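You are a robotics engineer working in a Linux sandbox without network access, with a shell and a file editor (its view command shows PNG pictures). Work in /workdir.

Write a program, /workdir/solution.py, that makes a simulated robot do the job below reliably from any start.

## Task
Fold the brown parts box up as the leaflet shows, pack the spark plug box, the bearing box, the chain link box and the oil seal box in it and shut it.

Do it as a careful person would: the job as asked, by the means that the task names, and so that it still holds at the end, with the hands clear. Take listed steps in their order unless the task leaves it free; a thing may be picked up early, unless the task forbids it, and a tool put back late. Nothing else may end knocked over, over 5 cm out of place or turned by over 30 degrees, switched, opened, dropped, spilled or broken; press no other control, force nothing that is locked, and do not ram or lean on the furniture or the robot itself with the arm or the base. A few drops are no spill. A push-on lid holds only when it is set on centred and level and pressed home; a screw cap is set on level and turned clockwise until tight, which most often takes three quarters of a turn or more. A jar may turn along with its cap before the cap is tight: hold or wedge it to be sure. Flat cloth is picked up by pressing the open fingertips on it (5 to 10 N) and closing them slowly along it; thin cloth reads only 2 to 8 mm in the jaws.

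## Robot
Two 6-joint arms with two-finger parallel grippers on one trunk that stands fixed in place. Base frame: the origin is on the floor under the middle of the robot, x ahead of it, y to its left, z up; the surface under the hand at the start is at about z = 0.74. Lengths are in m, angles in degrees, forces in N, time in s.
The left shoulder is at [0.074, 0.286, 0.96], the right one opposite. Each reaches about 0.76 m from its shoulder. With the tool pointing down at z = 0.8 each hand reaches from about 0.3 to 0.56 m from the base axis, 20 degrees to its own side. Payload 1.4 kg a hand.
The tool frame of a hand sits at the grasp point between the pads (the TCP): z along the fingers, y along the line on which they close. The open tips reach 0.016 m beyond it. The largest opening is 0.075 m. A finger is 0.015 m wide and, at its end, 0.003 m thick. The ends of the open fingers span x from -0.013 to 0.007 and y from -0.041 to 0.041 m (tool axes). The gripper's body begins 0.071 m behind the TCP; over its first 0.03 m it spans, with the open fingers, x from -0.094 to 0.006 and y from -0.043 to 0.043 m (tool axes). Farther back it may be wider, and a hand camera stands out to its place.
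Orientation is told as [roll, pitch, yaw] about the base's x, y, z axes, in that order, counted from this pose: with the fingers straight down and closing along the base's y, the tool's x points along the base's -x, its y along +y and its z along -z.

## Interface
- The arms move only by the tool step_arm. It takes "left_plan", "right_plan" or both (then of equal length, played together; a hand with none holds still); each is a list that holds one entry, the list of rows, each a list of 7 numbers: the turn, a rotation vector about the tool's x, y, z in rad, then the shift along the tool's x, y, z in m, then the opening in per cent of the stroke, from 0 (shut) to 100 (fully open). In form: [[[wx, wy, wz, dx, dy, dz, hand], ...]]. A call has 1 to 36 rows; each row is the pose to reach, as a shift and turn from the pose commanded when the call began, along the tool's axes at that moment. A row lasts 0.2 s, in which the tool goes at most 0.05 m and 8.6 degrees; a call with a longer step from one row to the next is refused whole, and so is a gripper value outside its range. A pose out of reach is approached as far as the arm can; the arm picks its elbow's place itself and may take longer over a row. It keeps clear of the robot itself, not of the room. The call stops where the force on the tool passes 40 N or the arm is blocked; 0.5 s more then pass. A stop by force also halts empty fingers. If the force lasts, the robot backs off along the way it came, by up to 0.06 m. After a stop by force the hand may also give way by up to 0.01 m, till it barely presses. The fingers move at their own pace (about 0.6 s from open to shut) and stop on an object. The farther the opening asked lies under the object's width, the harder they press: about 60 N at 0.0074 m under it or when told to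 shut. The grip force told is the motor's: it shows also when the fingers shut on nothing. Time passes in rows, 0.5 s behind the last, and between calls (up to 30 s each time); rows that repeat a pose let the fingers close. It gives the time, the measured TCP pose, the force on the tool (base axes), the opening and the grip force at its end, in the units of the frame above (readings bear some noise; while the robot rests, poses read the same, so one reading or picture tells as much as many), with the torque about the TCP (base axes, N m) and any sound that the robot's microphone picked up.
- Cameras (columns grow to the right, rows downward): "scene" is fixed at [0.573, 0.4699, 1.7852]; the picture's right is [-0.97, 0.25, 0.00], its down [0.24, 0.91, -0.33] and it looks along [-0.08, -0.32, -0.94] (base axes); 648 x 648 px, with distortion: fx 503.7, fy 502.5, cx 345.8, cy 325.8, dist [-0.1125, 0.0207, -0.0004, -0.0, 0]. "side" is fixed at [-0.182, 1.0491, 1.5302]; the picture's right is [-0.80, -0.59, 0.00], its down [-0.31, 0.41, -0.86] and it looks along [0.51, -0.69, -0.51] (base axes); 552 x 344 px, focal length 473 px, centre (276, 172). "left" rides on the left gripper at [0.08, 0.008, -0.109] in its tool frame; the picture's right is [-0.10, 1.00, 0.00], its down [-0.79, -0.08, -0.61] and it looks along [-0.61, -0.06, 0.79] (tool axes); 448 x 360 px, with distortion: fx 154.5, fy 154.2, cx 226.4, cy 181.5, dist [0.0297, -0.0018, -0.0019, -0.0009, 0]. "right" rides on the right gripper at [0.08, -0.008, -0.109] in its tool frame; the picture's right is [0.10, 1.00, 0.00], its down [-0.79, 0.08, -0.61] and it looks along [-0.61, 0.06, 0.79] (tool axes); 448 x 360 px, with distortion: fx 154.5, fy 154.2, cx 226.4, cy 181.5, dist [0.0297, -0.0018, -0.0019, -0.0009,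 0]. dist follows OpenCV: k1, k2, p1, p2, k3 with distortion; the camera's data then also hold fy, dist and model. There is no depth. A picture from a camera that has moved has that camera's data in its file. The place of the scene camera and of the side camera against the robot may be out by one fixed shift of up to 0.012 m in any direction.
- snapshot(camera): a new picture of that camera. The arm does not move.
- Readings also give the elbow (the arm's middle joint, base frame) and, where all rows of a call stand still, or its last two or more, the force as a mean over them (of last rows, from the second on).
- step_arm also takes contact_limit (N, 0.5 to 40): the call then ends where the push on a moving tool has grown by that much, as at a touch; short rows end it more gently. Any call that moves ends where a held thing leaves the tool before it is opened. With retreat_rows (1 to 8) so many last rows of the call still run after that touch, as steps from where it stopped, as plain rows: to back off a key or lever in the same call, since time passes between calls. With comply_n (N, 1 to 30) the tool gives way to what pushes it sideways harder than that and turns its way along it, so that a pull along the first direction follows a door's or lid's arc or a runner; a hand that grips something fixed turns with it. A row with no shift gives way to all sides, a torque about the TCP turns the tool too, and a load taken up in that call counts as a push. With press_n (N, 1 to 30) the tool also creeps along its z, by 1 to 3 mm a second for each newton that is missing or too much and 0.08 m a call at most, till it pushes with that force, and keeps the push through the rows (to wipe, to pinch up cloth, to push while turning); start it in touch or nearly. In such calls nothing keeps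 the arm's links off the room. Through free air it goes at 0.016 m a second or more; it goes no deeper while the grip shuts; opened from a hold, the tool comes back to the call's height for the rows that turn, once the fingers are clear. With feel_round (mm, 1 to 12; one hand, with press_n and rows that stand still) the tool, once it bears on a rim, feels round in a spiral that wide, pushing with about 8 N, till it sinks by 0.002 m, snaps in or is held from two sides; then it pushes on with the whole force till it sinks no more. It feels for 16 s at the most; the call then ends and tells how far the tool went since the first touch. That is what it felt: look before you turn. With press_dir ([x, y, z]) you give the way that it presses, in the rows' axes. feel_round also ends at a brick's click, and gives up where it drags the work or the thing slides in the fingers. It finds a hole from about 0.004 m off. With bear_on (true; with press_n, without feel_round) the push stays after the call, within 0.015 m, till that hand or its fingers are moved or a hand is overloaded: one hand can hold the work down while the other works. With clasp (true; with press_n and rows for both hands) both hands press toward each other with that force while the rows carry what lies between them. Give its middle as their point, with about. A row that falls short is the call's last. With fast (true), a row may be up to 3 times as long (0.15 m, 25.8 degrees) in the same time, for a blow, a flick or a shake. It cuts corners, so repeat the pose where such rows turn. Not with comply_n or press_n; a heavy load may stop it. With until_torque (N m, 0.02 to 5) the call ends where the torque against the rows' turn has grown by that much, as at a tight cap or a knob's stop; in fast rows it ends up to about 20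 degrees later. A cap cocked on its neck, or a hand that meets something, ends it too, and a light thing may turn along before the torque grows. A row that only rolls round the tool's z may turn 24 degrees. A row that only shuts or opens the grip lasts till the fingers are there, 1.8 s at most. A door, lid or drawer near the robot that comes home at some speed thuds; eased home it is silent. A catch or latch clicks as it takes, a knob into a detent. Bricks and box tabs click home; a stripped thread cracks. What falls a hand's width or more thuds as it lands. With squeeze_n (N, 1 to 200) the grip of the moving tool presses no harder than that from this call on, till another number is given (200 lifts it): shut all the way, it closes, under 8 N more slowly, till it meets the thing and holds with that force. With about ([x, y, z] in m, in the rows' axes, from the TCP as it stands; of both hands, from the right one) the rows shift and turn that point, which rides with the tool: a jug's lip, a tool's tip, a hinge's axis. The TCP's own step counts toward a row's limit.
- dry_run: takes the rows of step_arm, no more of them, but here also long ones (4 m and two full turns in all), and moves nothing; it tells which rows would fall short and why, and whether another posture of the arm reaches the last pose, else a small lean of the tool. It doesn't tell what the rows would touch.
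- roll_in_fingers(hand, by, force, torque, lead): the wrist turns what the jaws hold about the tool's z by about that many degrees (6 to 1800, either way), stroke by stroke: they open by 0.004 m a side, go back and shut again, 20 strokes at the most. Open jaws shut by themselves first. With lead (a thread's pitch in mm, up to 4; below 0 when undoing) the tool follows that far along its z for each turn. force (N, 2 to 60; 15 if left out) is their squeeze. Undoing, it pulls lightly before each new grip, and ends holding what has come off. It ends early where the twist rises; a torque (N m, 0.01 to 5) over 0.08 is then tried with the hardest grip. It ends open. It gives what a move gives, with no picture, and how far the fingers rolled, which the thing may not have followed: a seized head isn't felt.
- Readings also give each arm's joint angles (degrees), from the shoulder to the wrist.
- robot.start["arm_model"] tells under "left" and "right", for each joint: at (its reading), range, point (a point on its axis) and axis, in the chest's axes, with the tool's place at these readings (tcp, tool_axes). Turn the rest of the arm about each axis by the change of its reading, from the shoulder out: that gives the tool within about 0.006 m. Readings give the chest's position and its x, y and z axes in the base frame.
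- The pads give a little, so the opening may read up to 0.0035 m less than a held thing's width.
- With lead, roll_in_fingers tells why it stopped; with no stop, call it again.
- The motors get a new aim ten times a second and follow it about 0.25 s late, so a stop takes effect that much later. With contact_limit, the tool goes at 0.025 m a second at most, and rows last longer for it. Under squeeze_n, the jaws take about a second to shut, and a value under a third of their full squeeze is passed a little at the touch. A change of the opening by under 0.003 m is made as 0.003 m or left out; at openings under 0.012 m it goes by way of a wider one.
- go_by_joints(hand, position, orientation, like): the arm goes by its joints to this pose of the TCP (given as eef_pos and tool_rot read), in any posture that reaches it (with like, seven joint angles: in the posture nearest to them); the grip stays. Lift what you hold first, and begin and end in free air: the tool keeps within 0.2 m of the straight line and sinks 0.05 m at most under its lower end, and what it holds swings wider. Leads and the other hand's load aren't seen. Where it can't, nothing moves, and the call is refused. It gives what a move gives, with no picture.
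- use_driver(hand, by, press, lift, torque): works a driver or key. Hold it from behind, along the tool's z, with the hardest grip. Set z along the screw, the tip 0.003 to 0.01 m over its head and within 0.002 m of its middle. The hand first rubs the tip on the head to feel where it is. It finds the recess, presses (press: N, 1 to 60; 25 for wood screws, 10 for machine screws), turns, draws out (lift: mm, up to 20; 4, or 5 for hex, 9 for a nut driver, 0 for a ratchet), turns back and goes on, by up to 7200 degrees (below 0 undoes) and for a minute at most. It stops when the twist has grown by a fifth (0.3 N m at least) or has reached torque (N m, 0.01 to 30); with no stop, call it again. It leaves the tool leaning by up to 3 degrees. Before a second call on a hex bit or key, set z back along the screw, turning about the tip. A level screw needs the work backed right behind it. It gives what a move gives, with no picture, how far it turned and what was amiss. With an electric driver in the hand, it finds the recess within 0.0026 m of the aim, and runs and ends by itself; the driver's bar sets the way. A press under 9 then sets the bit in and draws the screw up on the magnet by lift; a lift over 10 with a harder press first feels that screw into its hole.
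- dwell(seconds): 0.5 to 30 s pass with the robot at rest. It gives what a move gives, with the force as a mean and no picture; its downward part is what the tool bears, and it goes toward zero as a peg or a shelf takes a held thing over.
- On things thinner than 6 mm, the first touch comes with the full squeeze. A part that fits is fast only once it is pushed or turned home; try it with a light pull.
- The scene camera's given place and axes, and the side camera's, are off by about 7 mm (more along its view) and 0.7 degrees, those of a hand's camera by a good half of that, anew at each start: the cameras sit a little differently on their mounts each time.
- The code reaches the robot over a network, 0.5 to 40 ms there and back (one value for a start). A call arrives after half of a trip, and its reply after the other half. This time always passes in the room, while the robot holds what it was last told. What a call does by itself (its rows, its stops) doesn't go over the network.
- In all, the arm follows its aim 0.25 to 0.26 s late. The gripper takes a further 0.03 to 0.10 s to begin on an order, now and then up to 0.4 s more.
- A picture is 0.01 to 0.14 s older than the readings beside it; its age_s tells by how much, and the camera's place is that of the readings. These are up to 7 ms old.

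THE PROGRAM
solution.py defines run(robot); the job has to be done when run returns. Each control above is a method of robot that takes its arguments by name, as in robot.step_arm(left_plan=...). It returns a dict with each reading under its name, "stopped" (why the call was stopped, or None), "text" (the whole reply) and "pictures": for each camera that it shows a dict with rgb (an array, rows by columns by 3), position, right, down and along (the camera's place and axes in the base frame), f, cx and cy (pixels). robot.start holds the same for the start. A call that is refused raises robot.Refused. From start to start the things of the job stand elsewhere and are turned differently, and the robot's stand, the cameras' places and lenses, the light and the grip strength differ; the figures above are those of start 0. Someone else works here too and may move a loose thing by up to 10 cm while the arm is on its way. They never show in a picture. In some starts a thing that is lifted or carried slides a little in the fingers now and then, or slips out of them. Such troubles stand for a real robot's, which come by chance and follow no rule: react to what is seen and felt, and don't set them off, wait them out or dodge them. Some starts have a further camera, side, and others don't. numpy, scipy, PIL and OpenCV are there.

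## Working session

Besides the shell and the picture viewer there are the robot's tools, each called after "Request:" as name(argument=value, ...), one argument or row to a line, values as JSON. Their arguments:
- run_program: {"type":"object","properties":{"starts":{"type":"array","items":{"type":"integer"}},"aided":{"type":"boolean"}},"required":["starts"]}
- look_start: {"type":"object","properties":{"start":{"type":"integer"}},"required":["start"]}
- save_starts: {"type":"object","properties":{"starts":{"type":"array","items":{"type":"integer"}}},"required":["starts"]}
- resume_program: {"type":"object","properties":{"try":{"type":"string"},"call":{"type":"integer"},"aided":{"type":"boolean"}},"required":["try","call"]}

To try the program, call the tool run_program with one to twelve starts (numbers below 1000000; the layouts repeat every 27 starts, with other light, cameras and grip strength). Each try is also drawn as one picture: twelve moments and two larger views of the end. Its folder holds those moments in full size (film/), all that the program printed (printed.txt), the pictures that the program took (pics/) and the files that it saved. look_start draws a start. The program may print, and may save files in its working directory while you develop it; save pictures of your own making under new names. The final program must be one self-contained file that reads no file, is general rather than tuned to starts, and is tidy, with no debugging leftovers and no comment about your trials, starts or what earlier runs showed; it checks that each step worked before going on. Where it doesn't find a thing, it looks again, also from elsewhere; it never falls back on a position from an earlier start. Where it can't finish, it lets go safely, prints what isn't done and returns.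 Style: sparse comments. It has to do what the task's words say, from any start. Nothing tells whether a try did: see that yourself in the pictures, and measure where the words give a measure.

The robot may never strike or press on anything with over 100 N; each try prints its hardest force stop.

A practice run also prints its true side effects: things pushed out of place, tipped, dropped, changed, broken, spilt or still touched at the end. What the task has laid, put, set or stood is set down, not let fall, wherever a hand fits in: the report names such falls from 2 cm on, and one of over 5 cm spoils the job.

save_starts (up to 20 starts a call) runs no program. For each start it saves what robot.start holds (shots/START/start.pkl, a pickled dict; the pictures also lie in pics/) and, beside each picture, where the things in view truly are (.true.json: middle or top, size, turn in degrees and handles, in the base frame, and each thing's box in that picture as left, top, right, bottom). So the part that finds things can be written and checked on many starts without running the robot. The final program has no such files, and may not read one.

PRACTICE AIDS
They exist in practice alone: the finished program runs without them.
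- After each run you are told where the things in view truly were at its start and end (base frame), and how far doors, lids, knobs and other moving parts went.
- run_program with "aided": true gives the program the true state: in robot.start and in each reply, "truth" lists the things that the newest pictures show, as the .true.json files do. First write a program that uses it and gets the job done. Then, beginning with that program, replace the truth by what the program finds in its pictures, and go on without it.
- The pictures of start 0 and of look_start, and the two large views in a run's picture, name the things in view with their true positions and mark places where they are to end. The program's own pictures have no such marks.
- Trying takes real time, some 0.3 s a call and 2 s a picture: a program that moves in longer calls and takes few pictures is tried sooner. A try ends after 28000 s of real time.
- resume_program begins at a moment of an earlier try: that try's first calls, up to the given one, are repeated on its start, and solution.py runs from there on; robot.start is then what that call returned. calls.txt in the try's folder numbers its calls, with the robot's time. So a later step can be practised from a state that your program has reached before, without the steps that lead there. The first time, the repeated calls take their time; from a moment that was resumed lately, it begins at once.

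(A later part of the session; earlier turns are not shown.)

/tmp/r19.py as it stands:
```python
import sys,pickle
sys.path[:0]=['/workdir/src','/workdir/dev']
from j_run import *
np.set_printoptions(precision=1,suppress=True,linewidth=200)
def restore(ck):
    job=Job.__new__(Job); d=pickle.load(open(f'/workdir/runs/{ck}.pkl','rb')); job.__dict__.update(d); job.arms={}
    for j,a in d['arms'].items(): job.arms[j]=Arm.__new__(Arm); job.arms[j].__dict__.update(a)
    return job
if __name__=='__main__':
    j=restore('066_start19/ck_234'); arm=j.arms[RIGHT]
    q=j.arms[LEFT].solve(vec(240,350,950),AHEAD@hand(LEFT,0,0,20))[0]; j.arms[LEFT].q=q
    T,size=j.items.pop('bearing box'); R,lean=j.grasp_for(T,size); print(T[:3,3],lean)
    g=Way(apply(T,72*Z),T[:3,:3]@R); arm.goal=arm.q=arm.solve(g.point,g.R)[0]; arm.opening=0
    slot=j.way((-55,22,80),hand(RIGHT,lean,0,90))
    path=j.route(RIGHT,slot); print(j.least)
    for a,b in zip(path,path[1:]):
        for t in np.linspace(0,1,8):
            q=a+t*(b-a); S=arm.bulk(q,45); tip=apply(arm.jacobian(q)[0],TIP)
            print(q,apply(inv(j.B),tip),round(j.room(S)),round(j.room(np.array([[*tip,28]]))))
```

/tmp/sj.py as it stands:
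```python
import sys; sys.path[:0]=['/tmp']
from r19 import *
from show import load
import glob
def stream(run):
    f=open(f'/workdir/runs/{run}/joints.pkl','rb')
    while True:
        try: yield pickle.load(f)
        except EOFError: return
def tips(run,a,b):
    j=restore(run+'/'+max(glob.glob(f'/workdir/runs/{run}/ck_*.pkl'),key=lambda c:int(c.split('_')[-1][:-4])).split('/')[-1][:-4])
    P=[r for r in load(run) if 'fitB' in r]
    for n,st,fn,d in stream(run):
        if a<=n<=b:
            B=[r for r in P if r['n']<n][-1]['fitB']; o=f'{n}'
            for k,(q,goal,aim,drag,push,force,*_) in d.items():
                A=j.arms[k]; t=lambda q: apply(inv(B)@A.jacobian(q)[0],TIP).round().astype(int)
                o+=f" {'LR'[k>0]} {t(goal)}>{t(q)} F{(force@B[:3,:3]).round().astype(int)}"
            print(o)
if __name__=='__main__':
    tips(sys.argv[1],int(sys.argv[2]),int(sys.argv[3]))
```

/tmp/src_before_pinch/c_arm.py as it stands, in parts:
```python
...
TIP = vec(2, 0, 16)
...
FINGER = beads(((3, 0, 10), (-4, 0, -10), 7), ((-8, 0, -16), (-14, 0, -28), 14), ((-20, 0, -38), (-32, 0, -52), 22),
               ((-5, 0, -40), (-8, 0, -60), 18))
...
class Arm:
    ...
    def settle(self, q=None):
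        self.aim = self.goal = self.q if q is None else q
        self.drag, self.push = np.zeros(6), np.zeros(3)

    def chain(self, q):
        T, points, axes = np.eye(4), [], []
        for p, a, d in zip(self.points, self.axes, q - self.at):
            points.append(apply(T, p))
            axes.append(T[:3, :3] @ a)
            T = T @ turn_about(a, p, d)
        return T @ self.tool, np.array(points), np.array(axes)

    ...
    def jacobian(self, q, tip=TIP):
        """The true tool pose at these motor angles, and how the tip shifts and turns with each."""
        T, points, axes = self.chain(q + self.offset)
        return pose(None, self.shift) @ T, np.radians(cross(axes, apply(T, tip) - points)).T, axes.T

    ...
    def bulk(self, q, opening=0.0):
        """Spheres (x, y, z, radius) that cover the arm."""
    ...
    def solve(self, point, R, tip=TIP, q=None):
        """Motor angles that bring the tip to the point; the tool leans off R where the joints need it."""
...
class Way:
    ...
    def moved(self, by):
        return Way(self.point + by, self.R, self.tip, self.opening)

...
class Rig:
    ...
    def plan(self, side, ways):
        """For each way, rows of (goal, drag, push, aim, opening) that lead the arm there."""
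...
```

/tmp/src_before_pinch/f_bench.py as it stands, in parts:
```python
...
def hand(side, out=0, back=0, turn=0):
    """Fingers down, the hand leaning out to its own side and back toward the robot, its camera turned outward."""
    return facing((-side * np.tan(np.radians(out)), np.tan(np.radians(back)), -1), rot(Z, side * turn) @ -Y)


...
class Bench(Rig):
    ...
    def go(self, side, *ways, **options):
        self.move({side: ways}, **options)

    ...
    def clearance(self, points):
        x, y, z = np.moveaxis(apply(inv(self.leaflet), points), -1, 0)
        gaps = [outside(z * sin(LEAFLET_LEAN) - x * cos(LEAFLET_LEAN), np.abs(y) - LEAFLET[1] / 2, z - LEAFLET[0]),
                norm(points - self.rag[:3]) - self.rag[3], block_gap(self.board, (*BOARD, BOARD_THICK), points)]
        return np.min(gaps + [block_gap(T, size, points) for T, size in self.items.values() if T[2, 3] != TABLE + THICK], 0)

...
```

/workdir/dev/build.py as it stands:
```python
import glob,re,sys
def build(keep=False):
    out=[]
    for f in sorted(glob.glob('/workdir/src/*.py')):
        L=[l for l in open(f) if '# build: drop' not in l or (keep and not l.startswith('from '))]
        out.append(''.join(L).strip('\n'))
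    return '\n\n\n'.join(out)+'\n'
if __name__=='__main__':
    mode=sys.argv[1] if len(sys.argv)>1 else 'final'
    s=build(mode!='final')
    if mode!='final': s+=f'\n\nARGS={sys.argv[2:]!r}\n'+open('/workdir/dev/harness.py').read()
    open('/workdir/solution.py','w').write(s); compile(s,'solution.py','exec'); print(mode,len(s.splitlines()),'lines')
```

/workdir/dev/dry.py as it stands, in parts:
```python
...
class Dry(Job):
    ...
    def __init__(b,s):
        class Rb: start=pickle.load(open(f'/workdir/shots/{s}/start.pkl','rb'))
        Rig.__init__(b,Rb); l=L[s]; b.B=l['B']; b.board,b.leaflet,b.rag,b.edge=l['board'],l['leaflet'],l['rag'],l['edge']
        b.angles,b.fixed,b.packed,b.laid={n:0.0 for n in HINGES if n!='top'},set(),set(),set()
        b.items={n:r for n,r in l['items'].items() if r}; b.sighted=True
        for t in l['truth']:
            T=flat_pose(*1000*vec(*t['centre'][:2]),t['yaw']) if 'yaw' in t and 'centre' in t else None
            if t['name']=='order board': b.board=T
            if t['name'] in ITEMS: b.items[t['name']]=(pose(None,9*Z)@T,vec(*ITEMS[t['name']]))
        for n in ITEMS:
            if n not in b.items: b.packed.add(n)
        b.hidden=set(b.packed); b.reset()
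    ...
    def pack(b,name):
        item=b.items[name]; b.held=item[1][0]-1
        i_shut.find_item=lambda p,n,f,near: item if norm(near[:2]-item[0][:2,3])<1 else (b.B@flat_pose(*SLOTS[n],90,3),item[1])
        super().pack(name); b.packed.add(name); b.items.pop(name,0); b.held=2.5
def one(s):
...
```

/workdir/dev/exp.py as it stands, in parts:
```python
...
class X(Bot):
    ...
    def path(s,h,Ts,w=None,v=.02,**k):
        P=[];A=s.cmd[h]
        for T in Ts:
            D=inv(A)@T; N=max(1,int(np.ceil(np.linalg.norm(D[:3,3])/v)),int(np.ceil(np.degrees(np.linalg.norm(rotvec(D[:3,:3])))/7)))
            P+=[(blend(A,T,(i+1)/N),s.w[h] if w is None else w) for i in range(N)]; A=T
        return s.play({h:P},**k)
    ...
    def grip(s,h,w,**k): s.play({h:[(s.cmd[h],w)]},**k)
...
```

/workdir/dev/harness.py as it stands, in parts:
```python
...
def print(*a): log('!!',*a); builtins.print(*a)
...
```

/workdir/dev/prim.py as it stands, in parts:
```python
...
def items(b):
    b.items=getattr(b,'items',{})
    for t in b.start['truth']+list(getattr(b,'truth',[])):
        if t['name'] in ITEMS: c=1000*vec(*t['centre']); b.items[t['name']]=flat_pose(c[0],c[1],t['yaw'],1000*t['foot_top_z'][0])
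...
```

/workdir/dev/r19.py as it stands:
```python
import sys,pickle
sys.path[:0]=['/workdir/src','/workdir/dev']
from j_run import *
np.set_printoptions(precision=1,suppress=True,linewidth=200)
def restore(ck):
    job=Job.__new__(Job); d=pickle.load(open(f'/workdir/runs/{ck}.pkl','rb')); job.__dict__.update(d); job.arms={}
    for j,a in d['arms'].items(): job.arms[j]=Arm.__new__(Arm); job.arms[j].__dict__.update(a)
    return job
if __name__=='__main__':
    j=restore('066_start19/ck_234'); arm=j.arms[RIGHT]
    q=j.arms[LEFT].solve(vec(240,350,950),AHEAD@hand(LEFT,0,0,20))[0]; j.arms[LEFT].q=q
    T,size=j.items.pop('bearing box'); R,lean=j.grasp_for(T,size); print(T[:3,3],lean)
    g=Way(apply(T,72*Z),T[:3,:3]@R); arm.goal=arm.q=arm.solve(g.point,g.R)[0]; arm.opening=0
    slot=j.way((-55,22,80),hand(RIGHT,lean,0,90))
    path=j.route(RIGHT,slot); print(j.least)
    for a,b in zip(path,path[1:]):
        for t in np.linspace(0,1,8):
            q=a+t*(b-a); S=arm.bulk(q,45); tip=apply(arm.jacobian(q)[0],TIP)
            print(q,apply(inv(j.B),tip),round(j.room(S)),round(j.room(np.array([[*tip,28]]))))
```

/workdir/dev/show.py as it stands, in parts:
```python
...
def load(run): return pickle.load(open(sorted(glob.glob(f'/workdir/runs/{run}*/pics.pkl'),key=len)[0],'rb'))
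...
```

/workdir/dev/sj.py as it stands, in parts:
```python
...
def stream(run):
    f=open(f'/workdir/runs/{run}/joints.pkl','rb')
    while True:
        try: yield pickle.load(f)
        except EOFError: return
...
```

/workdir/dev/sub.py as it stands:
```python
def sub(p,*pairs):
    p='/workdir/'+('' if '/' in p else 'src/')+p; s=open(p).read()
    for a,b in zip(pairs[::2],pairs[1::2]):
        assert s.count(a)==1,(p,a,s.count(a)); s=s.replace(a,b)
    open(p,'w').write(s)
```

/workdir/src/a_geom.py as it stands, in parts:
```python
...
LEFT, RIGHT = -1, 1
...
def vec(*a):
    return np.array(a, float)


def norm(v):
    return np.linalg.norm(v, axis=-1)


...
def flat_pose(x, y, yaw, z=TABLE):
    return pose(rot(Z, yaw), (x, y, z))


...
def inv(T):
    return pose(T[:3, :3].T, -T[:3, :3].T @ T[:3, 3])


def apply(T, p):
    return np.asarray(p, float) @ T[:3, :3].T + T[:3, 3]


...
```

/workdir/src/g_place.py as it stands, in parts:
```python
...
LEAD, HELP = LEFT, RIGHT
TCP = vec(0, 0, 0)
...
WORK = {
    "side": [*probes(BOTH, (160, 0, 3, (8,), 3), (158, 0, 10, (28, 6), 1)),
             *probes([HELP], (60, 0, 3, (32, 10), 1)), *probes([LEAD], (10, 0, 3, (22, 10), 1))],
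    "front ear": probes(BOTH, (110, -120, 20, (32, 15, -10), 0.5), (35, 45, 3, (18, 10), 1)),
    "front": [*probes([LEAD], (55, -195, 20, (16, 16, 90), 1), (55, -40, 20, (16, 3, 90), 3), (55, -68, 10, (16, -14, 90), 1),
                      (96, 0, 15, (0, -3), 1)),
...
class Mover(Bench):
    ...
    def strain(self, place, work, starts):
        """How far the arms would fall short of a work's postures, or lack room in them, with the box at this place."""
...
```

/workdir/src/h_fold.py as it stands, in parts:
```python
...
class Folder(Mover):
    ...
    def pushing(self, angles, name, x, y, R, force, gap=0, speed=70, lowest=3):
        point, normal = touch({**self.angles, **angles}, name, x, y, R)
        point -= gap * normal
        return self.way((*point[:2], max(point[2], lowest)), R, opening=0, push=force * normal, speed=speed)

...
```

```bash
cd /workdir; python dev/sj.py 086_start60 246 256; cat dev/sj.py
```

```text
246 L [-156  205   61]>[-156  204   58] F[-1  6 -2]
247 R [ 60 -52  66]>[ 62 -53  65] F[ 3 -2  3]
250 R [ 35 -35   3]>[ 36 -37   1] F[ 1 -1 17]
251 R [ 35 -35   3]>[ 36 -37   1] F[ 6 -4 17]
254 L [-116   70  130]>[-136  201    9] F[-1  9 -1]
255 R [ 52 -48  88]>[ 50 -45  87] F[ 0  0 -2]
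256 R [ 50 -45  87]>[ 52 -45  83] F[ 4 -4  0]
import sys; sys.path[:0]=['/workdir/dev']
from r19 import *
from show import load
import glob
def stream(run):
    f=open(f'/workdir/runs/{run}/joints.pkl','rb')
    while True:
        try: yield pickle.load(f)
        except EOFError: return
def tips(run,a,b):
    j=restore(run+'/'+max(glob.glob(f'/workdir/runs/{run}/ck_*.pkl'),key=lambda c:int(c.split('_')[-1][:-4])).split('/')[-1][:-4])
    P=[r for r in load(run) if 'fitB' in r]
    for n,st,fn,d in stream(run):
        if a<=n<=b:
            B=[r for r in P if r['n']<n][-1]['fitB']; o=f'{n}'
            for k,(q,goal,aim,drag,push,force,*_) in d.items():
                A=j.arms[k]; t=lambda q: apply(inv(B)@A.jacobian(q)[0],TIP).round().astype(int)
                o+=f" {'LR'[k>0]} {t(goal)}>{t(q)} F{(force@B[:3,:3]).round().astype(int)}"
            print(o)
if __name__=='__main__':
    tips(sys.argv[1],int(sys.argv[2]),int(sys.argv[3]))
```

```bash
cd /workdir; cat > /tmp/t.py <<'EOF'
import sys; sys.path[:0]=['/workdir/dev']
from sj import *
run='086_start60'
j=restore(run+'/ck_269')
P=[r for r in load(run) if 'fitB' in r]
for n,st,fn,d in stream(run):
    if n in (246,254,270,278):
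        for k,(q,goal,aim,drag,push,force,reading,torque,text) in d.items():
            print(n,k,q,goal); 
            if n==254: print(text)
            if n==246: q0=goal
j.B=[r for r in P if r['n']<254][-1]['fitB']
A=j.arms[LEFT]; A.settle(q0); s=LEFT; R=hand(LEAD,48,12)
def at(a,force,lid=0,gap=0): return j.pushing({"back": a, "lid": lid}, ("wing", s), s * 116, 200, R, force, gap, 100, 11)
under=at(18,0,gap=6); outward=s*j.B[:3,0]
rows=sum(j.plan(s,[under.moved(32*outward),under,*[at(a,2.5) for a in np.linspace(18,90,9)]]),[])
print(A.low,A.high)
for r in rows[:9]:
    T=inv(j.B)@A.jacobian(r[0])[0]; S=A.bulk(r[0])
    print(r[0],r[3]-r[0],apply(T,TIP),T[:3,2].round(2),(S[2*len(FINGER):,2]-S[2*len(FINGER):,3]).min().round()-740,(j.clearance(S[:,:3])-S[:,3]).min().round())
EOF
python /tmp/t.py
```

```text
246 -1 [ 0.4 80.6 24.8 52.8 39.6  6.5] [ 0.4 80.7 24.  53.2 39.5  6.5]
254 -1 [ 2.2 85.2 26.9 47.2 39.3  8.2] [ 2.8 46.6 73.3 54.3 38.9 -3.4]
clock: 408.6
left_eef_pos: [0.6082, 0.1463, 0.7675]
left_tool_rot: [-52.4, -14.3, 3.2]
left_force: [9.3, -0.5, -1.3]
left_wrist_torque: [-0.02, 0.05, 0.03]
left_width: 0.0
left_finger_force: 0.1
left_joint angles: [2.2, 85.2, 0.0, 26.9, 47.2, 39.3, 8.2]
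left_elbow: [0.3431, 0.289, 0.9819]
right_eef_pos: [0.3405, 0.0111, 0.7585]
right_tool_rot: [6.3, -23.6, 29.0]
right_force: [-1.7, -0.5, 5.5]
right_wrist_torque: [0.03, -0.03, -0.01]
right_width: 0.0
right_finger_force: 38.5
right_joint angles: [46.6, 36.7, 0.0, 111.5, 7.4, 90.9, 16.1]
right_elbow: [0.1821, -0.1709, 1.172]
left joints allow a turn about the tool's z of: [130.0, -110.0]
chest position: [-0.0002, -0.0002, 0.9598]
chest axes: [[1.0, 0.0, 0.0002], [0.0, 1.0, 0.0001], [-0.0002, -0.0001, 1.0]]
stops so far: 1, the hardest at 40 N
stopped in row 5 (left hand): the force on the tool passed its limit at 40 N (the readings are from after the stop); the commanded pose is now the measured one
270 -1 [ 0.6 80.4 24.8 52.9 39.9  6.6] [ 0.4 80.7 24.  53.5 39.5  6.5]
278 -1 [ 2.6 46.9 73.6 53.3 39.5 -3.8] [ 2.8 46.6 73.4 54.2 38.9 -3.4]
[-144.  -84.   24.  -84.    6. -114.] [169. 114. 160.  84. 174. 114.]
[ 0.7 82.3 24.4 51.5 39.7  6.5] [ 0.1  0.3  0.1 -0.6  0.5 -0. ] [-153.5  206.3   44.3] [ 0.7  0.3 -0.6] 44.0 42.0
[ 1.  84.1 24.4 50.  39.9  6.6] [ 0.1  0.3  0.1 -0.6  0.6  0.2] [-150.7  205.8   27.7] [ 0.7  0.3 -0.6] 28.0 43.0
[ 1.3 86.1 24.  48.6 40.1  6.7] [ 0.1  0.3 -0.1 -0.6  0.6  0.6] [-148.   205.3   11. ] [ 0.7  0.3 -0.6] 11.0 42.0
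[ 2.9 86.2 24.  48.1 40.2  8.1] [ 0.1  0.3 -0.1 -0.6  0.6  0.6] [-132.   205.3   11. ] [ 0.7  0.3 -0.6] 11.0 57.0
[ 4.5 86.3 24.  47.6 40.3  9.6] [ 0.1  0.3 -0.1 -0.6  0.6  0.6] [-116.   205.3   11. ] [ 0.7  0.3 -0.6] 11.0 73.0
[ 4.5 86.2 24.  48.2 40.2  9.2] [ 0.  -0.1 -0.2  0.7 -0.6 -0.3] [-116.   203.4   11.2] [ 0.7  0.3 -0.6] 11.0 72.0
[ 4.4 84.9 24.3 49.6 40.1  8.9] [-0.1 -0.4  0.   0.8 -1.  -0.3] [-116.   201.8   21.5] [ 0.7  0.3 -0.6] 22.0 74.0
[ 4.4 83.9 24.  51.3 40.   8.6] [-0.1 -0.4 -0.2  0.8 -1.3 -0.3] [-116.   200.2   31.8] [ 0.7  0.3 -0.6] 32.0 76.0
[ 4.4 82.5 24.5 53.1 39.8  8. ] [-0.1 -0.4  0.1  0.9 -1.5 -0.3] [-116.   196.8   42.1] [ 0.7  0.3 -0.7] 42.0 79.0
```

```bash
cd /workdir; cat > /tmp/t.py <<'EOF'
import sys; sys.path[:0]=['/workdir/dev']
from sj import *
j=restore('086_start60/ck_269'); A=j.arms[LEFT]
for e in (5,10,14,18,24,28,32,36,40,50):
    q=vec(2,85,e,47,39,8); T,P,ax=A.chain(q)
    _,Jp,Jr=A.jacobian(q-A.offset,TCP); J=np.vstack([np.degrees(Jp)/1000,Jr]); M=np.linalg.inv(J.T)[:3]
    print(e,norm(P[3]-P[1]).round(1),norm(M.T).round(1))
# force reading against elbow angle in free moves
rows=[]
for run in sorted(glob.glob('/workdir/runs/08[0-8]_*')):
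    try:
        for n,st,fn,d in stream(run.split('/')[-1]):
            for k,(q,goal,aim,drag,push,force,*_) in d.items():
                rows.append((q[2],norm(force+push),fn=='travel'))
    except FileNotFoundError: pass
r=np.array(rows)
for a,b in((20,26),(26,30),(30,35),(35,40),(40,50),(50,70),(70,120)):
    m=(r[:,0]>=a)&(r[:,0]<b); t=m&(r[:,2]>0)
    print(a,b,m.sum(),np.percentile(r[m,1],[50,90,100]).round(),t.sum(),np.percentile(r[t,1],[50,90,100]).round() if t.any() else '')
EOF
python /tmp/t.py
```

```text
5 514.7 [ 1.7 25.  50.9 26.   1.2  2. ]
10 515.9 [  1.7  58.  118.5  60.5   1.1   2.2]
14 516.2 [   1.7  952.6 1949.3  997.     1.     2.3]
18 515.8 [  1.7  51.7 105.9  54.4   0.9   2.4]
24 514.1 [ 1.8 21.5 43.9 22.9  0.7  2.6]
28 512.2 [ 1.8 15.6 31.6 16.7  0.6  2.7]
32 509.7 [ 1.8 12.2 24.7 13.3  0.5  2.8]
36 506.5 [ 1.9 10.1 20.4 11.2  0.4  2.9]
40 502.7 [ 1.9  8.7 17.3  9.8  0.3  3. ]
50 490.6 [ 2.   6.5 12.7  7.7  0.1  3.2]
20 26 237 [ 8. 11. 24.] 0 
26 30 111 [ 9. 13. 19.] 0 
30 35 54 [10. 13. 15.] 0 
35 40 61 [ 9. 14. 15.] 0 
40 50 171 [10. 14. 18.] 0 
50 70 651 [ 8. 12. 29.] 0 
70 120 3734 [ 5.  9. 34.] 0 
```

```bash
cd /workdir; PYTHONPATH=dev python -c "
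from sub import sub
sub('c_arm.py','self.low[2], self.high[2] = 24, 160','self.low[2], self.high[2] = 34, 160')
"; sed -n 50,80p dev/dry.py; sed -i 's/set(),set(),set()$/set(),{},set()/; s/if n not in b.items: b.packed.add(n)/if n not in b.items: b.packed[n]=0/; s/b.packed.add(name)/b.packed[name]=0/' dev/dry.py; (OMP_NUM_THREADS=1 timeout 550 python dev/dry.py 0 1 2 3 4 5 6 7 8 9 10 11 12 13 > /tmp/d1.txt 2>&1 &  OMP_NUM_THREADS=1 timeout 550 python dev/dry.py 14 15 16 17 18 19 20 21 22 23 24 25 26 > /tmp/d2.txt 2>&1; wait); cat /tmp/d1.txt /tmp/d2.txt | cut -c1-200 | head -90
```

```text
        super().pack(name); b.packed.add(name); b.items.pop(name,0); b.held=2.5
def one(s):
    b=Dry(s); o=[]; last=None; t=time.time(); i=0
    while True:
        left=[st for st in b.steps() if not st[1]]
        if not left or b.ajar()<=6: break
        name,_,h,action,*args=left[0]; b.step=action.__name__; b.reset(); i+=1
        try: action(*args)
        except Failed as e: o.append(f'FAIL {name}: {e}'); break
        here=f'({b.B[0,3]:.0f},{b.B[1,3]:.0f},{yaw_of(b.B):.0f})'
        if here!=last: o.append(b.step[:7]+here); last=here
        o+=[f'{k}{v:.0f}@{b.who[k]}' for k,v in b.w.items() if dict(near=v<4,lean=v>LEAN,gap=v<18,miss=v>2)[k]]
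        if i>25: o.append('LOOP'); break
    return f'{s} '+' '.join(dict.fromkeys(o))+f' {time.time()-t:.0f}s'
LEAN=12
if __name__=='__main__':
    from multiprocessing import Pool
    for r in Pool(2).imap(one,[int(a) for a in sys.argv[1:]] or range(27)): print(r,flush=True)
0 prepare(460,32,-90) fold_ea(376,0,-81) crease(320,-16,-72) shut(360,0,-84) 64s
1 prepare(460,64,-90) fold_ea(380,-24,-73) crease(272,0,-72) shut(352,-16,-76) near4@L:bring_over 68s
2 prepare(456,124,-95) fold_ea(360,104,-92) crease(328,64,-88) shut(360,64,-88) 75s
3 prepare(460,80,-88) fold_ea(372,48,-76) crease(280,48,-72) shut(352,52,-77) near2@L:bring_over 65s
4 prepare(460,88,-90) fold_ea(376,28,-81) crease(320,12,-89) crease(320,16,-78) shut(360,32,-82) 71s
5 prepare(460,224,-98) fold_ea(448,164,-89) roll_fr(440,196,-108) fold_ea(360,152,-80) lean15@R:fold_ear raise_b(388,156,-67) pack(300,128,-82) crease(280,112,-78) crease(272,144,-78) shut(340,144,-74
6 prepare(460,96,-90) fold_ea(356,48,-98) crease(280,64,-96) shut(356,64,-78) 65s
7 prepare(460,136,-94) fold_ea(364,96,-90) crease(320,96,-88) shut(364,96,-90) 73s
8 prepare(460,72,-90) fold_ea(380,16,-86) crease(320,8,-90) shut(380,16,-90) 92s
9 prepare(460,48,-90) fold_ea(380,32,-90) crease(380,-24,-82) crease(364,16,-80) 90s
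10 prepare(456,108,-90) fold_ea(372,48,-78) crease(340,8,-82) crease(320,32,-74) shut(356,40,-80) 88s
11 prepare(460,0,-90) fold_ea(380,0,-90) crease(320,0,-90) shut(380,0,-90) 81s
14 prepare(460,16,-90) fold_ea(380,0,-90) crease(320,0,-90) shut(380,0,-90) 64s
15 prepare(452,120,-94) fold_ea(380,72,-90) crease(320,56,-90) shut(368,56,-90) 61s
16 prepare(460,24,-90) fold_ea(380,0,-90) lean14@R:pack crease(360,0,-84) 62s
17 prepare(460,104,-90) fold_ea(372,72,-88) crease(344,32,-84) 53s
18 prepare(460,16,-90) fold_ea(380,0,-90) lean132@R:set_down crease(372,-16,-80) 74s
19 prepare(460,0,-90) fold_ea(380,0,-90) crease(320,0,-90) shut(380,0,-90) 60s
20 prepare(452,160,-94) roll_fr(460,104,-96) fold_ea(360,112,-90) crease(320,96,-82) shut(364,108,-90) 97s
21 prepare(439,179,-88) fold_ea(456,128,-96) near4@R:fold_ear fold_ea(368,116,-97) raise_b(380,128,-77) pack(364,112,-90) crease(368,108,-100) lean26@L:crease shut(364,120,-83) lean13@R:lid_lifted 182
22 prepare(452,168,-94) roll_fr(452,120,-90) fold_ea(352,136,-94) crease(316,96,-84) shut(360,112,-88) 112s
23 prepare(464,72,-90) fold_ea(380,-16,-70) raise_b(388,0,-65) crease(316,-64,-75) crease(316,-40,-66) shut(348,0,-71) 118s
```

```bash
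cd /workdir; cat > dev/strain.py <<'EOF'
import sys; sys.path[:0]=['/workdir/dev']
from dry import *
b=Dry(int(sys.argv[1]))
for place in eval(sys.argv[2]):
    B=flat_pose(*place); print(place)
    for w in sys.argv[3:]:
        o=[]
        for side,point,R,weight in WORK[w]:
            a=b.arms[side]; q,m,l=a.solve(apply(B,point),B[:3,:3]@R)
            o.append(f"{'LR'[side>0]}{point} e{q[2]:.0f} l{l:.0f}")
        print('  ',w,round(b.strain(place,w,{}),1),'|'.join(o))
EOF
python dev/strain.py 19 "[(380,0,-90),(360,0,-90),(340,0,-90),(360,100,-90)]" wing flap shut back pack
```

```text
(380, 0, -90)
   wing 0.0 L(-160, 205, 20) e60 l0|L(-124, 205, 4) e61 l0|L(0, 198, 3) e53 l0|R(160, 205, 20) e60 l0|R(124, 205, 4) e61 l0|R(0, 198, 3) e53 l0|L(-91, 205, 18) e36 l0
   flap 21.6 L(-58, 294, 4) e34 l14|L(-110, 294, 20) e34 l13|R(0, 198, 3) e53 l0|R(91, 205, 18) e36 l0
   shut 0.0 L(-120, 208, 20) e40 l0|L(-25, 38, 78) e92 l0|R(97, -45, 52) e134 l0|R(0, -100, 80) e139 l0|R(91, 205, 18) e36 l0
   back 0.0 L(-96, 0, 15) e135 l0|L(-96, 35, 65) e58 l0|L(-148, 205, 4) e34 l0|L(-156, 200, 55) e38 l0|R(35, -35, 3) e121 l0
   pack 0.0 R(-55, 22, 10) e75 l0|R(-35, -32, 10) e95 l0
(360, 0, -90)
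   wing 0.0 L(-160, 205, 20) e70 l0|L(-124, 205, 4) e71 l0|L(0, 198, 3) e64 l0|R(160, 205, 20) e70 l0|R(124, 205, 4) e71 l0|R(0, 198, 3) e64 l0|L(-91, 205, 18) e52 l0
   flap 8.0 L(-58, 294, 4) e34 l9|L(-110, 294, 20) e34 l8|R(0, 198, 3) e64 l0|R(91, 205, 18) e52 l0
   shut 0.0 L(-120, 208, 20) e55 l0|L(-25, 38, 78) e98 l0|R(97, -45, 52) e139 l0|R(0, -100, 80) e142 l0|R(91, 205, 18) e52 l0
   back 0.0 L(-96, 0, 15) e138 l0|L(-96, 35, 65) e68 l0|L(-148, 205, 4) e52 l0|L(-156, 200, 55) e54 l0|R(35, -35, 3) e126 l0
   pack 0.0 R(-55, 22, 10) e81 l0|R(-35, -32, 10) e100 l0
(340, 0, -90)
   wing 0.0 L(-160, 205, 20) e79 l0|L(-124, 205, 4) e79 l0|L(0, 198, 3) e73 l0|R(160, 205, 20) e79 l0|R(124, 205, 4) e79 l0|R(0, 198, 3) e73 l0|L(-91, 205, 18) e62 l0
   flap 1.8 L(-58, 294, 4) e34 l4|L(-110, 294, 20) e34 l4|R(0, 198, 3) e73 l0|R(91, 205, 18) e62 l0
   shut 0.0 L(-120, 208, 20) e66 l0|L(-25, 38, 78) e104 l0|R(97, -45, 52) e144 l0|R(0, -100, 80) e144 l0|R(91, 205, 18) e62 l0
   back 0.0 L(-96, 0, 15) e141 l0|L(-96, 35, 65) e76 l0|L(-148, 205, 4) e64 l0|L(-156, 200, 55) e65 l0|R(35, -35, 3) e130 l0
   pack 0.0 R(-55, 22, 10) e87 l0|R(-35, -32, 10) e104 l0
(360, 100, -90)
   wing 0.1 L(-160, 205, 20) e60 l0|L(-124, 205, 4) e65 l0|L(0, 198, 3) e77 l0|R(160, 205, 20) e68 l0|R(124, 205, 4) e65 l0|R(0, 198, 3) e34 l1|L(-91, 205, 18) e70 l0
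   flap 39.8 L(-58, 294, 4) e34 l9|L(-110, 294, 20) e34 l11|R(0, 198, 3) e34 l1|R(91, 205, 18) e34 l6
   shut 1.3 L(-120, 208, 20) e37 l0|L(-25, 38, 78) e103 l0|R(97, -45, 52) e135 l0|R(0, -100, 80) e119 l0|R(91, 205, 18) e34 l6
   back 0.0 L(-96, 0, 15) e153 l0|L(-96, 35, 65) e82 l0|L(-148, 205, 4) e34 l0|L(-156, 200, 55) e34 l0|R(35, -35, 3) e105 l0
   pack 0.0 R(-55, 22, 10) e40 l0|R(-35, -32, 10) e70 l0
```

```bash
cd /workdir; PYTHONPATH=dev python -c "
from sub import sub
sub('i_shut.py','''self.place(*((\"flap\",) if name == \"flap\" else (\"wing\", \"flap\")))''','''self.place(*(\"wing\", \"flap\", \"shut\")[name == \"flap\":])''')
sub('g_place.py','(58, 294, 4, (55, 22), 0.5), (110, 294, 20, (55, 22), 0.5)','(58, 294, 4, (55, 22), 0.3), (110, 294, 20, (55, 22), 0.2)')
"
cat > /tmp/t.py <<'EOF'
import sys; sys.path[:0]=['/workdir/dev']
from dry import *
old=Dry.travel
def travel(b,s,w,**o):
    q0=b.arms[s].goal; old(b,s,w,**o)
    if b.step=='pack': print(s,q0,b.arms[s].goal,round(b.arms[s].solve(w.point,w.R,w.tip)[2]))
Dry.travel=travel
print(one(18))
EOF
OMP_NUM_THREADS=1 python /tmp/t.py
```

```text
-1 [ 0. 73. 43. 52. 43.  9.] [ -9. -10. 117.  73.  90. -29.] 0
1 [ 38.  14. 126.  16.  82.  -4.] [-6. 48. 71. 41. 94. 11.] 0
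1 [-6. 46. 67. 47. 94. 11.] [ 44.  46.  68.  52.  76. -44.] 0
1 [ 44.  47.  70.  49.  76. -44.] [ -7.  37.  90.  50.  70. -78.] 0
1 [ -2.  39.  78.  69. 109. 107.] [ 24.  65.  86.  84.   6. 114.] 133
1 [ 24.  68.  85.  84.   6. 114.] [ -9. -10. 117.  73.  90. -29.] 0
-1 [ -9. -10. 117.  73.  90. -29.] [31. 31. 96. 46. 94. 31.] 0
-1 [ 59.  44.  72.  67.  97. 111.] [ 59.  45.  73.  66.  97. 111.] 0
-1 [31. 30. 95. 47. 94. 31.] [ -9. -10. 117.  73.  90. -29.] 0
1 [ -9. -10. 117.  73.  90. -29.] [  8.  43.  79.  49.  72. -63.] 0
1 [  8.  41.  75.  55.  72. -63.] [ 37.  40.  77.  50.  74. -51.] 0
1 [ 37.  41.  79.  47.  74. -51.] [  4.  67.  34.  70.  72. -67.] 1
1 [  4.  64.  34.  72.  72. -66.] [ 38.  25. 102.  41.  74. -51.] 0
18 prepare(460,16,-90) fold_ea(380,0,-90) lean132@R:set_down crease(372,-16,-80) 39s
```

```bash
cd /workdir; PYTHONPATH=dev python -c "
from sub import sub
sub('c_arm.py','q = np.clip(self.goal if q is None else q, self.low, self.high)','q = np.clip(np.r_[self.goal[:5], 0] if q is None else q, self.low, self.high)')
sub('i_shut.py','''        self.go(s, grip.moved(30 * Z), grip)
''','''        self.travel(s, grip.moved(60 * Z))
        self.go(s, grip.moved(30 * Z), grip)
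''')
"
OMP_NUM_THREADS=1 python /tmp/t.py; python dev/build.py dev notes; ls runs/086_start58/ck* runs/086_start72/ck* runs/086_start74/ck*; grep -h "FOLD THE LID" runs/086_start{58,72,74}/log.txt
```

```text
-1 [ 0. 73. 43. 52. 43.  9.] [ -9. -10. 117.  73.  90. -29.] 0
1 [ 38.  14. 126.  16.  82.  -4.] [-6. 48. 71. 41. 94. 11.] 0
1 [-6. 48. 71. 41. 94. 11.] [-6. 48. 71. 42. 94. 11.] 0
1 [-6. 46. 67. 47. 94. 11.] [ 44.  46.  68.  52.  76. -44.] 0
1 [ 44.  47.  70.  49.  76. -44.] [ -7.  37.  90.  50.  70. -78.] 0
1 [ -7.  37.  90.  50.  70. -78.] [ -7.  37.  90.  50.  70. -78.] 0
1 [ -7.  34.  86.  55.  70. -78.] [ 47.  34.  88.  43.  77. -41.] 0
1 [ 47.  35.  90.  40.  77. -41.] [  8.  43.  79.  49.  72. -63.] 0
1 [  8.  43.  79.  49.  72. -63.] [  8.  43.  79.  49.  72. -63.] 0
1 [  8.  41.  75.  55.  72. -63.] [ 37.  40.  77.  50.  74. -51.] 0
1 [ 37.  41.  79.  47.  74. -51.] [  4.  67.  34.  70.  72. -67.] 1
1 [  4.  67.  34.  70.  72. -67.] [  4.  67.  34.  70.  72. -67.] 1
1 [  4.  64.  34.  72.  72. -66.] [ 38.  25. 102.  41.  74. -51.] 0
18 prepare(460,16,-90) fold_ea(380,0,-90) crease(372,-16,-80) 36s
dev 1992 lines
runs/086_start58/ck_0.pkl
runs/086_start58/ck_103.pkl
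runs/086_start58/ck_122.pkl
runs/086_start58/ck_141.pkl
runs/086_start58/ck_179.pkl
runs/086_start58/ck_185.pkl
runs/086_start58/ck_19.pkl
runs/086_start58/ck_213.pkl
runs/086_start58/ck_232.pkl
runs/086_start58/ck_259.pkl
runs/086_start58/ck_278.pkl
runs/086_start58/ck_290.pkl
runs/086_start58/ck_302.pkl
runs/086_start58/ck_314.pkl
runs/086_start58/ck_326.pkl
runs/086_start58/ck_350.pkl
runs/086_start58/ck_365.pkl
runs/086_start58/ck_388.pkl
runs/086_start58/ck_439.pkl
runs/086_start58/ck_479.pkl
runs/086_start58/ck_499.pkl
runs/086_start58/ck_65.pkl
runs/086_start58/ck_84.pkl
runs/086_start72/ck_0.pkl
runs/086_start72/ck_114.pkl
runs/086_start72/ck_144.pkl
runs/086_start72/ck_163.pkl
runs/086_start72/ck_19.pkl
runs/086_start72/ck_192.pkl
runs/086_start72/ck_211.pkl
runs/086_start72/ck_249.pkl
runs/086_start72/ck_255.pkl
runs/086_start72/ck_283.pkl
runs/086_start72/ck_302.pkl
runs/086_start72/ck_329.pkl
runs/086_start72/ck_342.pkl
runs/086_start72/ck_361.pkl
runs/086_start72/ck_381.pkl
runs/086_start72/ck_393.pkl
runs/086_start72/ck_405.pkl
runs/086_start72/ck_417.pkl
runs/086_start72/ck_441.pkl
runs/086_start72/ck_463.pkl
runs/086_start72/ck_485.pkl
runs/086_start74/ck_0.pkl
runs/086_start74/ck_124.pkl
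runs/086_start74/ck_143.pkl
runs/086_start74/ck_162.pkl
runs/086_start74/ck_19.pkl
runs/086_start74/ck_191.pkl
runs/086_start74/ck_210.pkl
runs/086_start74/ck_248.pkl
runs/086_start74/ck_254.pkl
runs/086_start74/ck_282.pkl
runs/086_start74/ck_301.pkl
runs/086_start74/ck_328.pkl
runs/086_start74/ck_341.pkl
runs/086_start74/ck_353.pkl
runs/086_start74/ck_365.pkl
runs/086_start74/ck_377.pkl
runs/086_start74/ck_409.pkl
runs/086_start74/ck_428.pkl
runs/086_start74/ck_447.pkl
326 t=533 cpu=66 FOLD THE LID'S FLAP
417 t=635 cpu=92 FOLD THE LID'S FLAP
441 t=673 cpu=100 FOLD THE LID'S FLAP
463 t=707 cpu=106 FOLD THE LID'S FLAP
485 t=741 cpu=111 FOLD THE LID'S FLAP
377 t=598 cpu=110 FOLD THE LID'S FLAP
409 t=655 cpu=122 FOLD THE LID'S FLAP
428 t=695 cpu=129 FOLD THE LID'S FLAP
447 t=735 cpu=136 FOLD THE LID'S FLAP
```

Request:
run_program(
  starts=[72,74,58],
  aided=true,
)

```text
start 72: the program ran to its end; ended at 921 s after 590 calls; force stops 1, the hardest at 40 N; side effects: none; picture: runs/089_start72/film.png
truly, at the start (base frame, m): brown parts box middle [0.52, 0.133, 0.741], turned 4.0 degrees; spark plug box middle [0.479, -0.33, 0.76], turned -18.0 degrees; brown parts box inside top [0.52, 0.135, 0.743], turned 4.0 degrees; bearing box middle [0.56, -0.356, 0.758], turned -18.0 degrees; chain link box middle [0.514, -0.22, 0.758], turned -18.0 degrees; oil seal box middle [0.595, -0.246, 0.757], turned -18.0 degrees; brown parts box left front ear middle [0.406, 0.027, 0.741], turned to -0.0 degrees (shut 90.0, open 0.0); brown parts box left side middle [0.398, 0.124, 0.741], turned to 0.0 degrees (shut 90.0, open 0.0); brown parts box left back ear middle [0.391, 0.221, 0.741], turned to 0.0 degrees (shut 90.0, open 0.0); brown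 parts box front wall middle [0.528, 0.036, 0.741], turned to -0.0 degrees (shut 90.0, open 0.0); brown parts box wall top middle [0.53, 0.008, 0.741], turned to -0.0 degrees (shut 90.0, open 0.0); brown parts box inner wall middle [0.532, -0.021, 0.741], turned to -0.0 degrees (shut 90.0, open 0.0); brown parts box left lid wing middle [0.395, 0.317, 0.741], turned to 0.0 degrees (shut 90.0, open 0.0); brown parts box back wall middle [0.513, 0.23, 0.741], turned to -0.0 degrees (shut 90.0, open 0.0); brown parts box lid middle [0.506, 0.322, 0.741], turned to 0.0 degrees (shut 90.0, open 0.0); brown parts box right front ear middle [0.649, 0.045, 0.741], turned to -0.0 degrees (shut 90.0, open 0.0)
truly, at the end (base frame, m): brown parts box middle [0.379, -0.026, 0.741], turned -78.0 degrees; spark plug box middle [0.342, -0.003, 0.754], turned 13.0 degrees; brown parts box inside top [0.381, -0.025, 0.743], turned -78.0 degrees; bearing box middle [0.39, 0.024, 0.752], turned 103.0 degrees; chain link box middle [0.422, -0.028, 0.752], turned 13.0 degrees; oil seal box middle [0.373, -0.079, 0.751], turned 12.0 degrees; brown parts box right front ear middle [0.327, -0.106, 0.767], turned to 89.6 degrees (shut 90.0, open 0.0); brown parts box right side middle [0.4, -0.12, 0.767], turned to 89.9 degrees (shut 90.0, open 0.0); brown parts box left side middle [0.358, 0.068, 0.767], turned to 91.1 degrees (shut 90.0, open 0.0); brown parts box wall top middle [0.312, -0.041, 0.793], turned to 87.8 degrees (shut 90.0, open 0.0); brown parts box front wall middle [0.309, -0.041, 0.767], turned to 89.4 degrees (shut 90.0, open 0.0); brown parts box inner wall middle [0.316, -0.04, 0.768], turned to 91.4 degrees (shut 90.0, open 0.0); order board middle [0.539, -0.289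, 0.744], turned -18.0 degrees; brown parts box left front ear middle [0.298, 0.025, 0.766], turned to 89.6 degrees (shut 90.0, open 0.0); brown parts box left back ear middle [0.432, 0.055, 0.766], turned to 89.1 degrees (shut 90.0, open 0.0); brown parts box right back ear middle [0.461, -0.077, 0.767], turned to 88.5 degrees (shut 90.0, open 0.0)
truly, parts that move: brown parts box left front ear turns from 90 (shut) to 0 (open) degrees: -0 at the start, -78.8 to 158.4 on the way, 89.6 at the end; brown parts box left side turns from 90 (shut) to 0 (open) degrees: 0 at the start, 0 to 161.2 on the way, 91.1 at the end; brown parts box left back ear turns from 90 (shut) to 0 (open) degrees: 0 at the start, -78.8 to 155.7 on the way, 89.1 at the end; brown parts box front wall turns from 90 (shut) to 0 (open) degrees: -0 at the start, -0.1 to 90.6 on the way, 89.4 at the end; brown parts box wall top turns from 90 (shut) to 0 (open) degrees: -0 at the start, -0.1 to 97.8 on the way, 87.8 at the end; brown parts box inner wall turns from 90 (shut) to 0 (open) degrees: -0 at the start, -0 to 109.2 on the way, 91.4 at the end; brown parts box left lid wing turns from 90 (shut) to 0 (open) degrees: 0 at the start, 0 to 172 on the way, 90 at the end; brown parts box back wall turns from 90 (shut) to 0 (open) degrees: -0 at the start, -1.5 to 88.1 on the way, 2.9 at the end
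lock the front wall: the front wall stays flat
lock the front wall: the front wall stays flat
pack the oil seal box: the oil seal box isn't in the fingers
fold the lid's flap: the arm stopped: stopped in row 8 (right hand): the force on the tool passed its limit at 40 N (the readings are from after the stop); the commanded pose is now the measured one

start 74: the program ran to its end; ended at 899 s after 544 calls; force stops 0; side effects: none; picture: runs/089_start74/film.png
truly, at the start (base frame, m): brown parts box middle [0.475, 0.203, 0.741], turned -5.0 degrees; spark plug box middle [0.504, -0.107, 0.76], turned 160.0 degrees; brown parts box inside top [0.475, 0.205, 0.743], turned -5.0 degrees; bearing box middle [0.424, -0.078, 0.758], turned 160.0 degrees; chain link box middle [0.465, -0.216, 0.758], turned 160.0 degrees; oil seal box middle [0.385, -0.187, 0.757], turned 160.0 degrees; brown parts box left front ear middle [0.345, 0.116, 0.741], turned to -0.0 degrees (shut 90.0, open 0.0); brown parts box left side middle [0.353, 0.213, 0.741], turned to 0.0 degrees (shut 90.0, open 0.0); brown parts box front wall middle [0.467, 0.106, 0.741], turned to -0.0 degrees (shut 90.0, open 0.0); brown parts box wall top middle [0.464, 0.077, 0.741], turned to -0.0 degrees (shut 90.0, open 0.0); brown parts box inner wall middle [0.462, 0.049, 0.741], turned to -0.0 degrees (shut 90.0, open 0.0); brown parts box left back ear middle [0.361, 0.31, 0.741], turned to 0.0 degrees (shut 90.0, open 0.0); brown parts box back wall middle [0.483, 0.3, 0.741], turned to -0.0 degrees (shut 90.0, open 0.0); brown parts box right front ear middle [0.588, 0.096, 0.741], turned to -0.0 degrees (shut 90.0, open 0.0); brown parts box left lid wing middle [0.38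, 0.404, 0.741], turned to 0.0 degrees (shut 90.0, open 0.0); brown parts box right side middle [0.597, 0.193, 0.741], turned to 0.0 degrees (shut 90.0, open 0.0)
truly, at the end (base frame, m): brown parts box middle [0.362, 0.108, 0.741], turned -88.0 degrees; spark plug box middle [0.33, 0.137, 0.754], turned -179.0 degrees; brown parts box inside top [0.363, 0.108, 0.743], turned -88.0 degrees; bearing box middle [0.386, 0.157, 0.752], turned -179.0 degrees; oil seal box middle [0.343, 0.054, 0.751], turned -179.0 degrees; brown parts box left front ear middle [0.291, 0.173, 0.767], turned to 89.6 degrees (shut 90.0, open 0.0); brown parts box left side middle [0.359, 0.204, 0.767], turned to 90.3 degrees (shut 90.0, open 0.0); brown parts box left lid wing middle [0.363, 0.2, 0.773], turned to 90.1 degrees (shut 90.0, open 0.0); brown parts box wall top middle [0.293, 0.106, 0.793], turned to 85.3 degrees (shut 90.0, open 0.0); brown parts box lid flap middle [0.302, 0.106, 0.771], turned to 86.9 degrees (shut 90.0, open 0.0); brown parts box front wall middle [0.29, 0.106, 0.767], turned to 89.5 degrees (shut 90.0, open 0.0); brown parts box inner wall middle [0.297, 0.106, 0.768], turned to 93.8 degrees (shut 90.0, open 0.0); brown parts box lid middle [0.369, 0.108, 0.792], turned to 92.8 degrees (shut 90.0, open 0.0); brown parts box left back ear middle [0.428, 0.178, 0.767], turned to 89.5 degrees (shut 90.0, open 0.0); order board middle [0.442, -0.146, 0.744], turned 160.0 degrees; brown parts box back wall middle [0.434, 0.11, 0.767], turned to 87.5 degrees (shut 90.0, open 0.0)
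truly, parts that move: brown parts box left front ear turns from 90 (shut) to 0 (open) degrees: -0 at the start, -78.4 to 156.4 on the way, 89.6 at the end; brown parts box left side turns from 90 (shut) to 0 (open) degrees: 0 at the start, 0 to 161 on the way, 90.3 at the end; brown parts box front wall turns from 90 (shut) to 0 (open) degrees: -0 at the start, -0 to 90.6 on the way, 89.5 at the end; brown parts box wall top turns from 90 (shut) to 0 (open) degrees: -0 at the start, -0 to 98.1 on the way, 85.3 at the end; brown parts box inner wall turns from 90 (shut) to 0 (open) degrees: -0 at the start, -0 to 110.1 on the way, 93.8 at the end; brown parts box left back ear turns from 90 (shut) to 0 (open) degrees: 0 at the start, -78.3 to 158.5 on the way, 89.5 at the end; brown parts box back wall turns from 90 (shut) to 0 (open) degrees: -0 at the start, -1.1 to 90.5 on the way, 87.5 at the end; brown parts box right front ear turns from 90 (shut) to 0 (open) degrees: -0 at the start, -75.3 to 160 on the way, 89.6 at the end
shut the lid: the box isn't seen

start 58: the program ran to its end; ended at 726 s after 452 calls; force stops 0; side effects: none; picture: runs/089_start58/film.png
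truly, at the start (base frame, m): brown parts box middle [0.429, 0.095, 0.741], turned -72.0 degrees; spark plug box middle [0.447, -0.147, 0.76], turned -132.0 degrees; brown parts box inside top [0.431, 0.096, 0.743], turned -72.0 degrees; bearing box middle [0.389, -0.21, 0.758], turned -132.0 degrees; chain link box middle [0.532, -0.225, 0.758], turned -132.0 degrees; oil seal box middle [0.475, -0.288, 0.757], turned -132.0 degrees; order board middle [0.459, -0.219, 0.744], turned -132.0 degrees; brown parts box inner wall middle [0.282, 0.048, 0.741], turned to -0.0 degrees (shut 90.0, open 0.0); brown parts box wall top middle [0.309, 0.057, 0.741], turned to -0.0 degrees (shut 90.0, open 0.0); brown parts box front wall middle [0.336, 0.066, 0.741], turned to -0.0 degrees (shut 90.0, open 0.0); brown parts box right front ear middle [0.373, -0.051, 0.741], turned to -0.0 degrees (shut 90.0, open 0.0); brown parts box left front ear middle [0.299, 0.182, 0.741], turned to -0.0 degrees (shut 90.0, open 0.0); brown parts box right side middle [0.466, -0.021, 0.741], turned to 0.0 degrees (shut 90.0, open 0.0); brown parts box left side middle [0.392, 0.212, 0.741], turned to 0.0 degrees (shut 90.0, open 0.0); brown parts box back wall middle [0.522, 0.125, 0.741], turned to -0.0 degrees (shut 90.0, open 0.0); brown parts box right back ear middle [0.558, 0.008, 0.741], turned to 0.0 degrees (shut 90.0, open 0.0)
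truly, at the end (base frame, m): brown parts box middle [0.34, 0.014, 0.741], turned -79.0 degrees; spark plug box middle [0.304, 0.042, 0.754], turned 12.0 degrees; brown parts box inside top [0.342, 0.014, 0.743], turned -79.0 degrees; bearing box middle [0.351, 0.067, 0.752], turned 11.0 degrees; chain link box middle [0.383, 0.012, 0.752], turned 10.0 degrees; oil seal box middle [0.334, -0.039, 0.751], turned 11.0 degrees; brown parts box left side middle [0.321, 0.108, 0.767], turned to 90.4 degrees (shut 90.0, open 0.0); brown parts box left lid wing middle [0.326, 0.105, 0.773], turned to 89.9 degrees (shut 90.0, open 0.0); brown parts box left front ear middle [0.26, 0.066, 0.767], turned to 89.6 degrees (shut 90.0, open 0.0); order board middle [0.459, -0.219, 0.744], turned -132.0 degrees; brown parts box right front ear middle [0.286, -0.065, 0.766], turned to 89.6 degrees (shut 90.0, open 0.0); brown parts box left back ear middle [0.394, 0.094, 0.767], turned to 89.5 degrees (shut 90.0, open 0.0); brown parts box right side middle [0.359, -0.08, 0.767], turned to 91.5 degrees (shut 90.0, open 0.0); brown parts box right lid wing middle [0.362, -0.075, 0.773], turned to 90.6 degrees (shut 90.0, open 0.0); brown parts box wall top middle [0.273, 0.0, 0.793], turned to 87.2 degrees (shut 90.0, open 0.0); brown parts box lid middle [0.347, 0.015, 0.792], turned to 92.9 degrees (shut 90.0, open 0.0)
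truly, parts that move: brown parts box inner wall turns from 90 (shut) to 0 (open) degrees: -0 at the start, -0 to 109.3 on the way, 92 at the end; brown parts box wall top turns from 90 (shut) to 0 (open) degrees: -0 at the start, -0 to 98 on the way, 87.2 at the end; brown parts box front wall turns from 90 (shut) to 0 (open) degrees: -0 at the start, -0 to 90.6 on the way, 89.4 at the end; brown parts box right front ear turns from 90 (shut) to 0 (open) degrees: -0 at the start, -75.8 to 154.3 on the way, 89.6 at the end; brown parts box left front ear turns from 90 (shut) to 0 (open) degrees: -0 at the start, -78.9 to 156.4 on the way, 89.6 at the end; brown parts box right side turns from 90 (shut) to 0 (open) degrees: 0 at the start, 0 to 160.3 on the way, 91.5 at the end; brown parts box left side turns from 90 (shut) to 0 (open) degrees: 0 at the start, 0 to 161.7 on the way, 90.4 at the end; brown parts box back wall turns from 90 (shut) to 0 (open) degrees: -0 at the start, -1.1 to 90.5 on the way, 87.6 at the end
```

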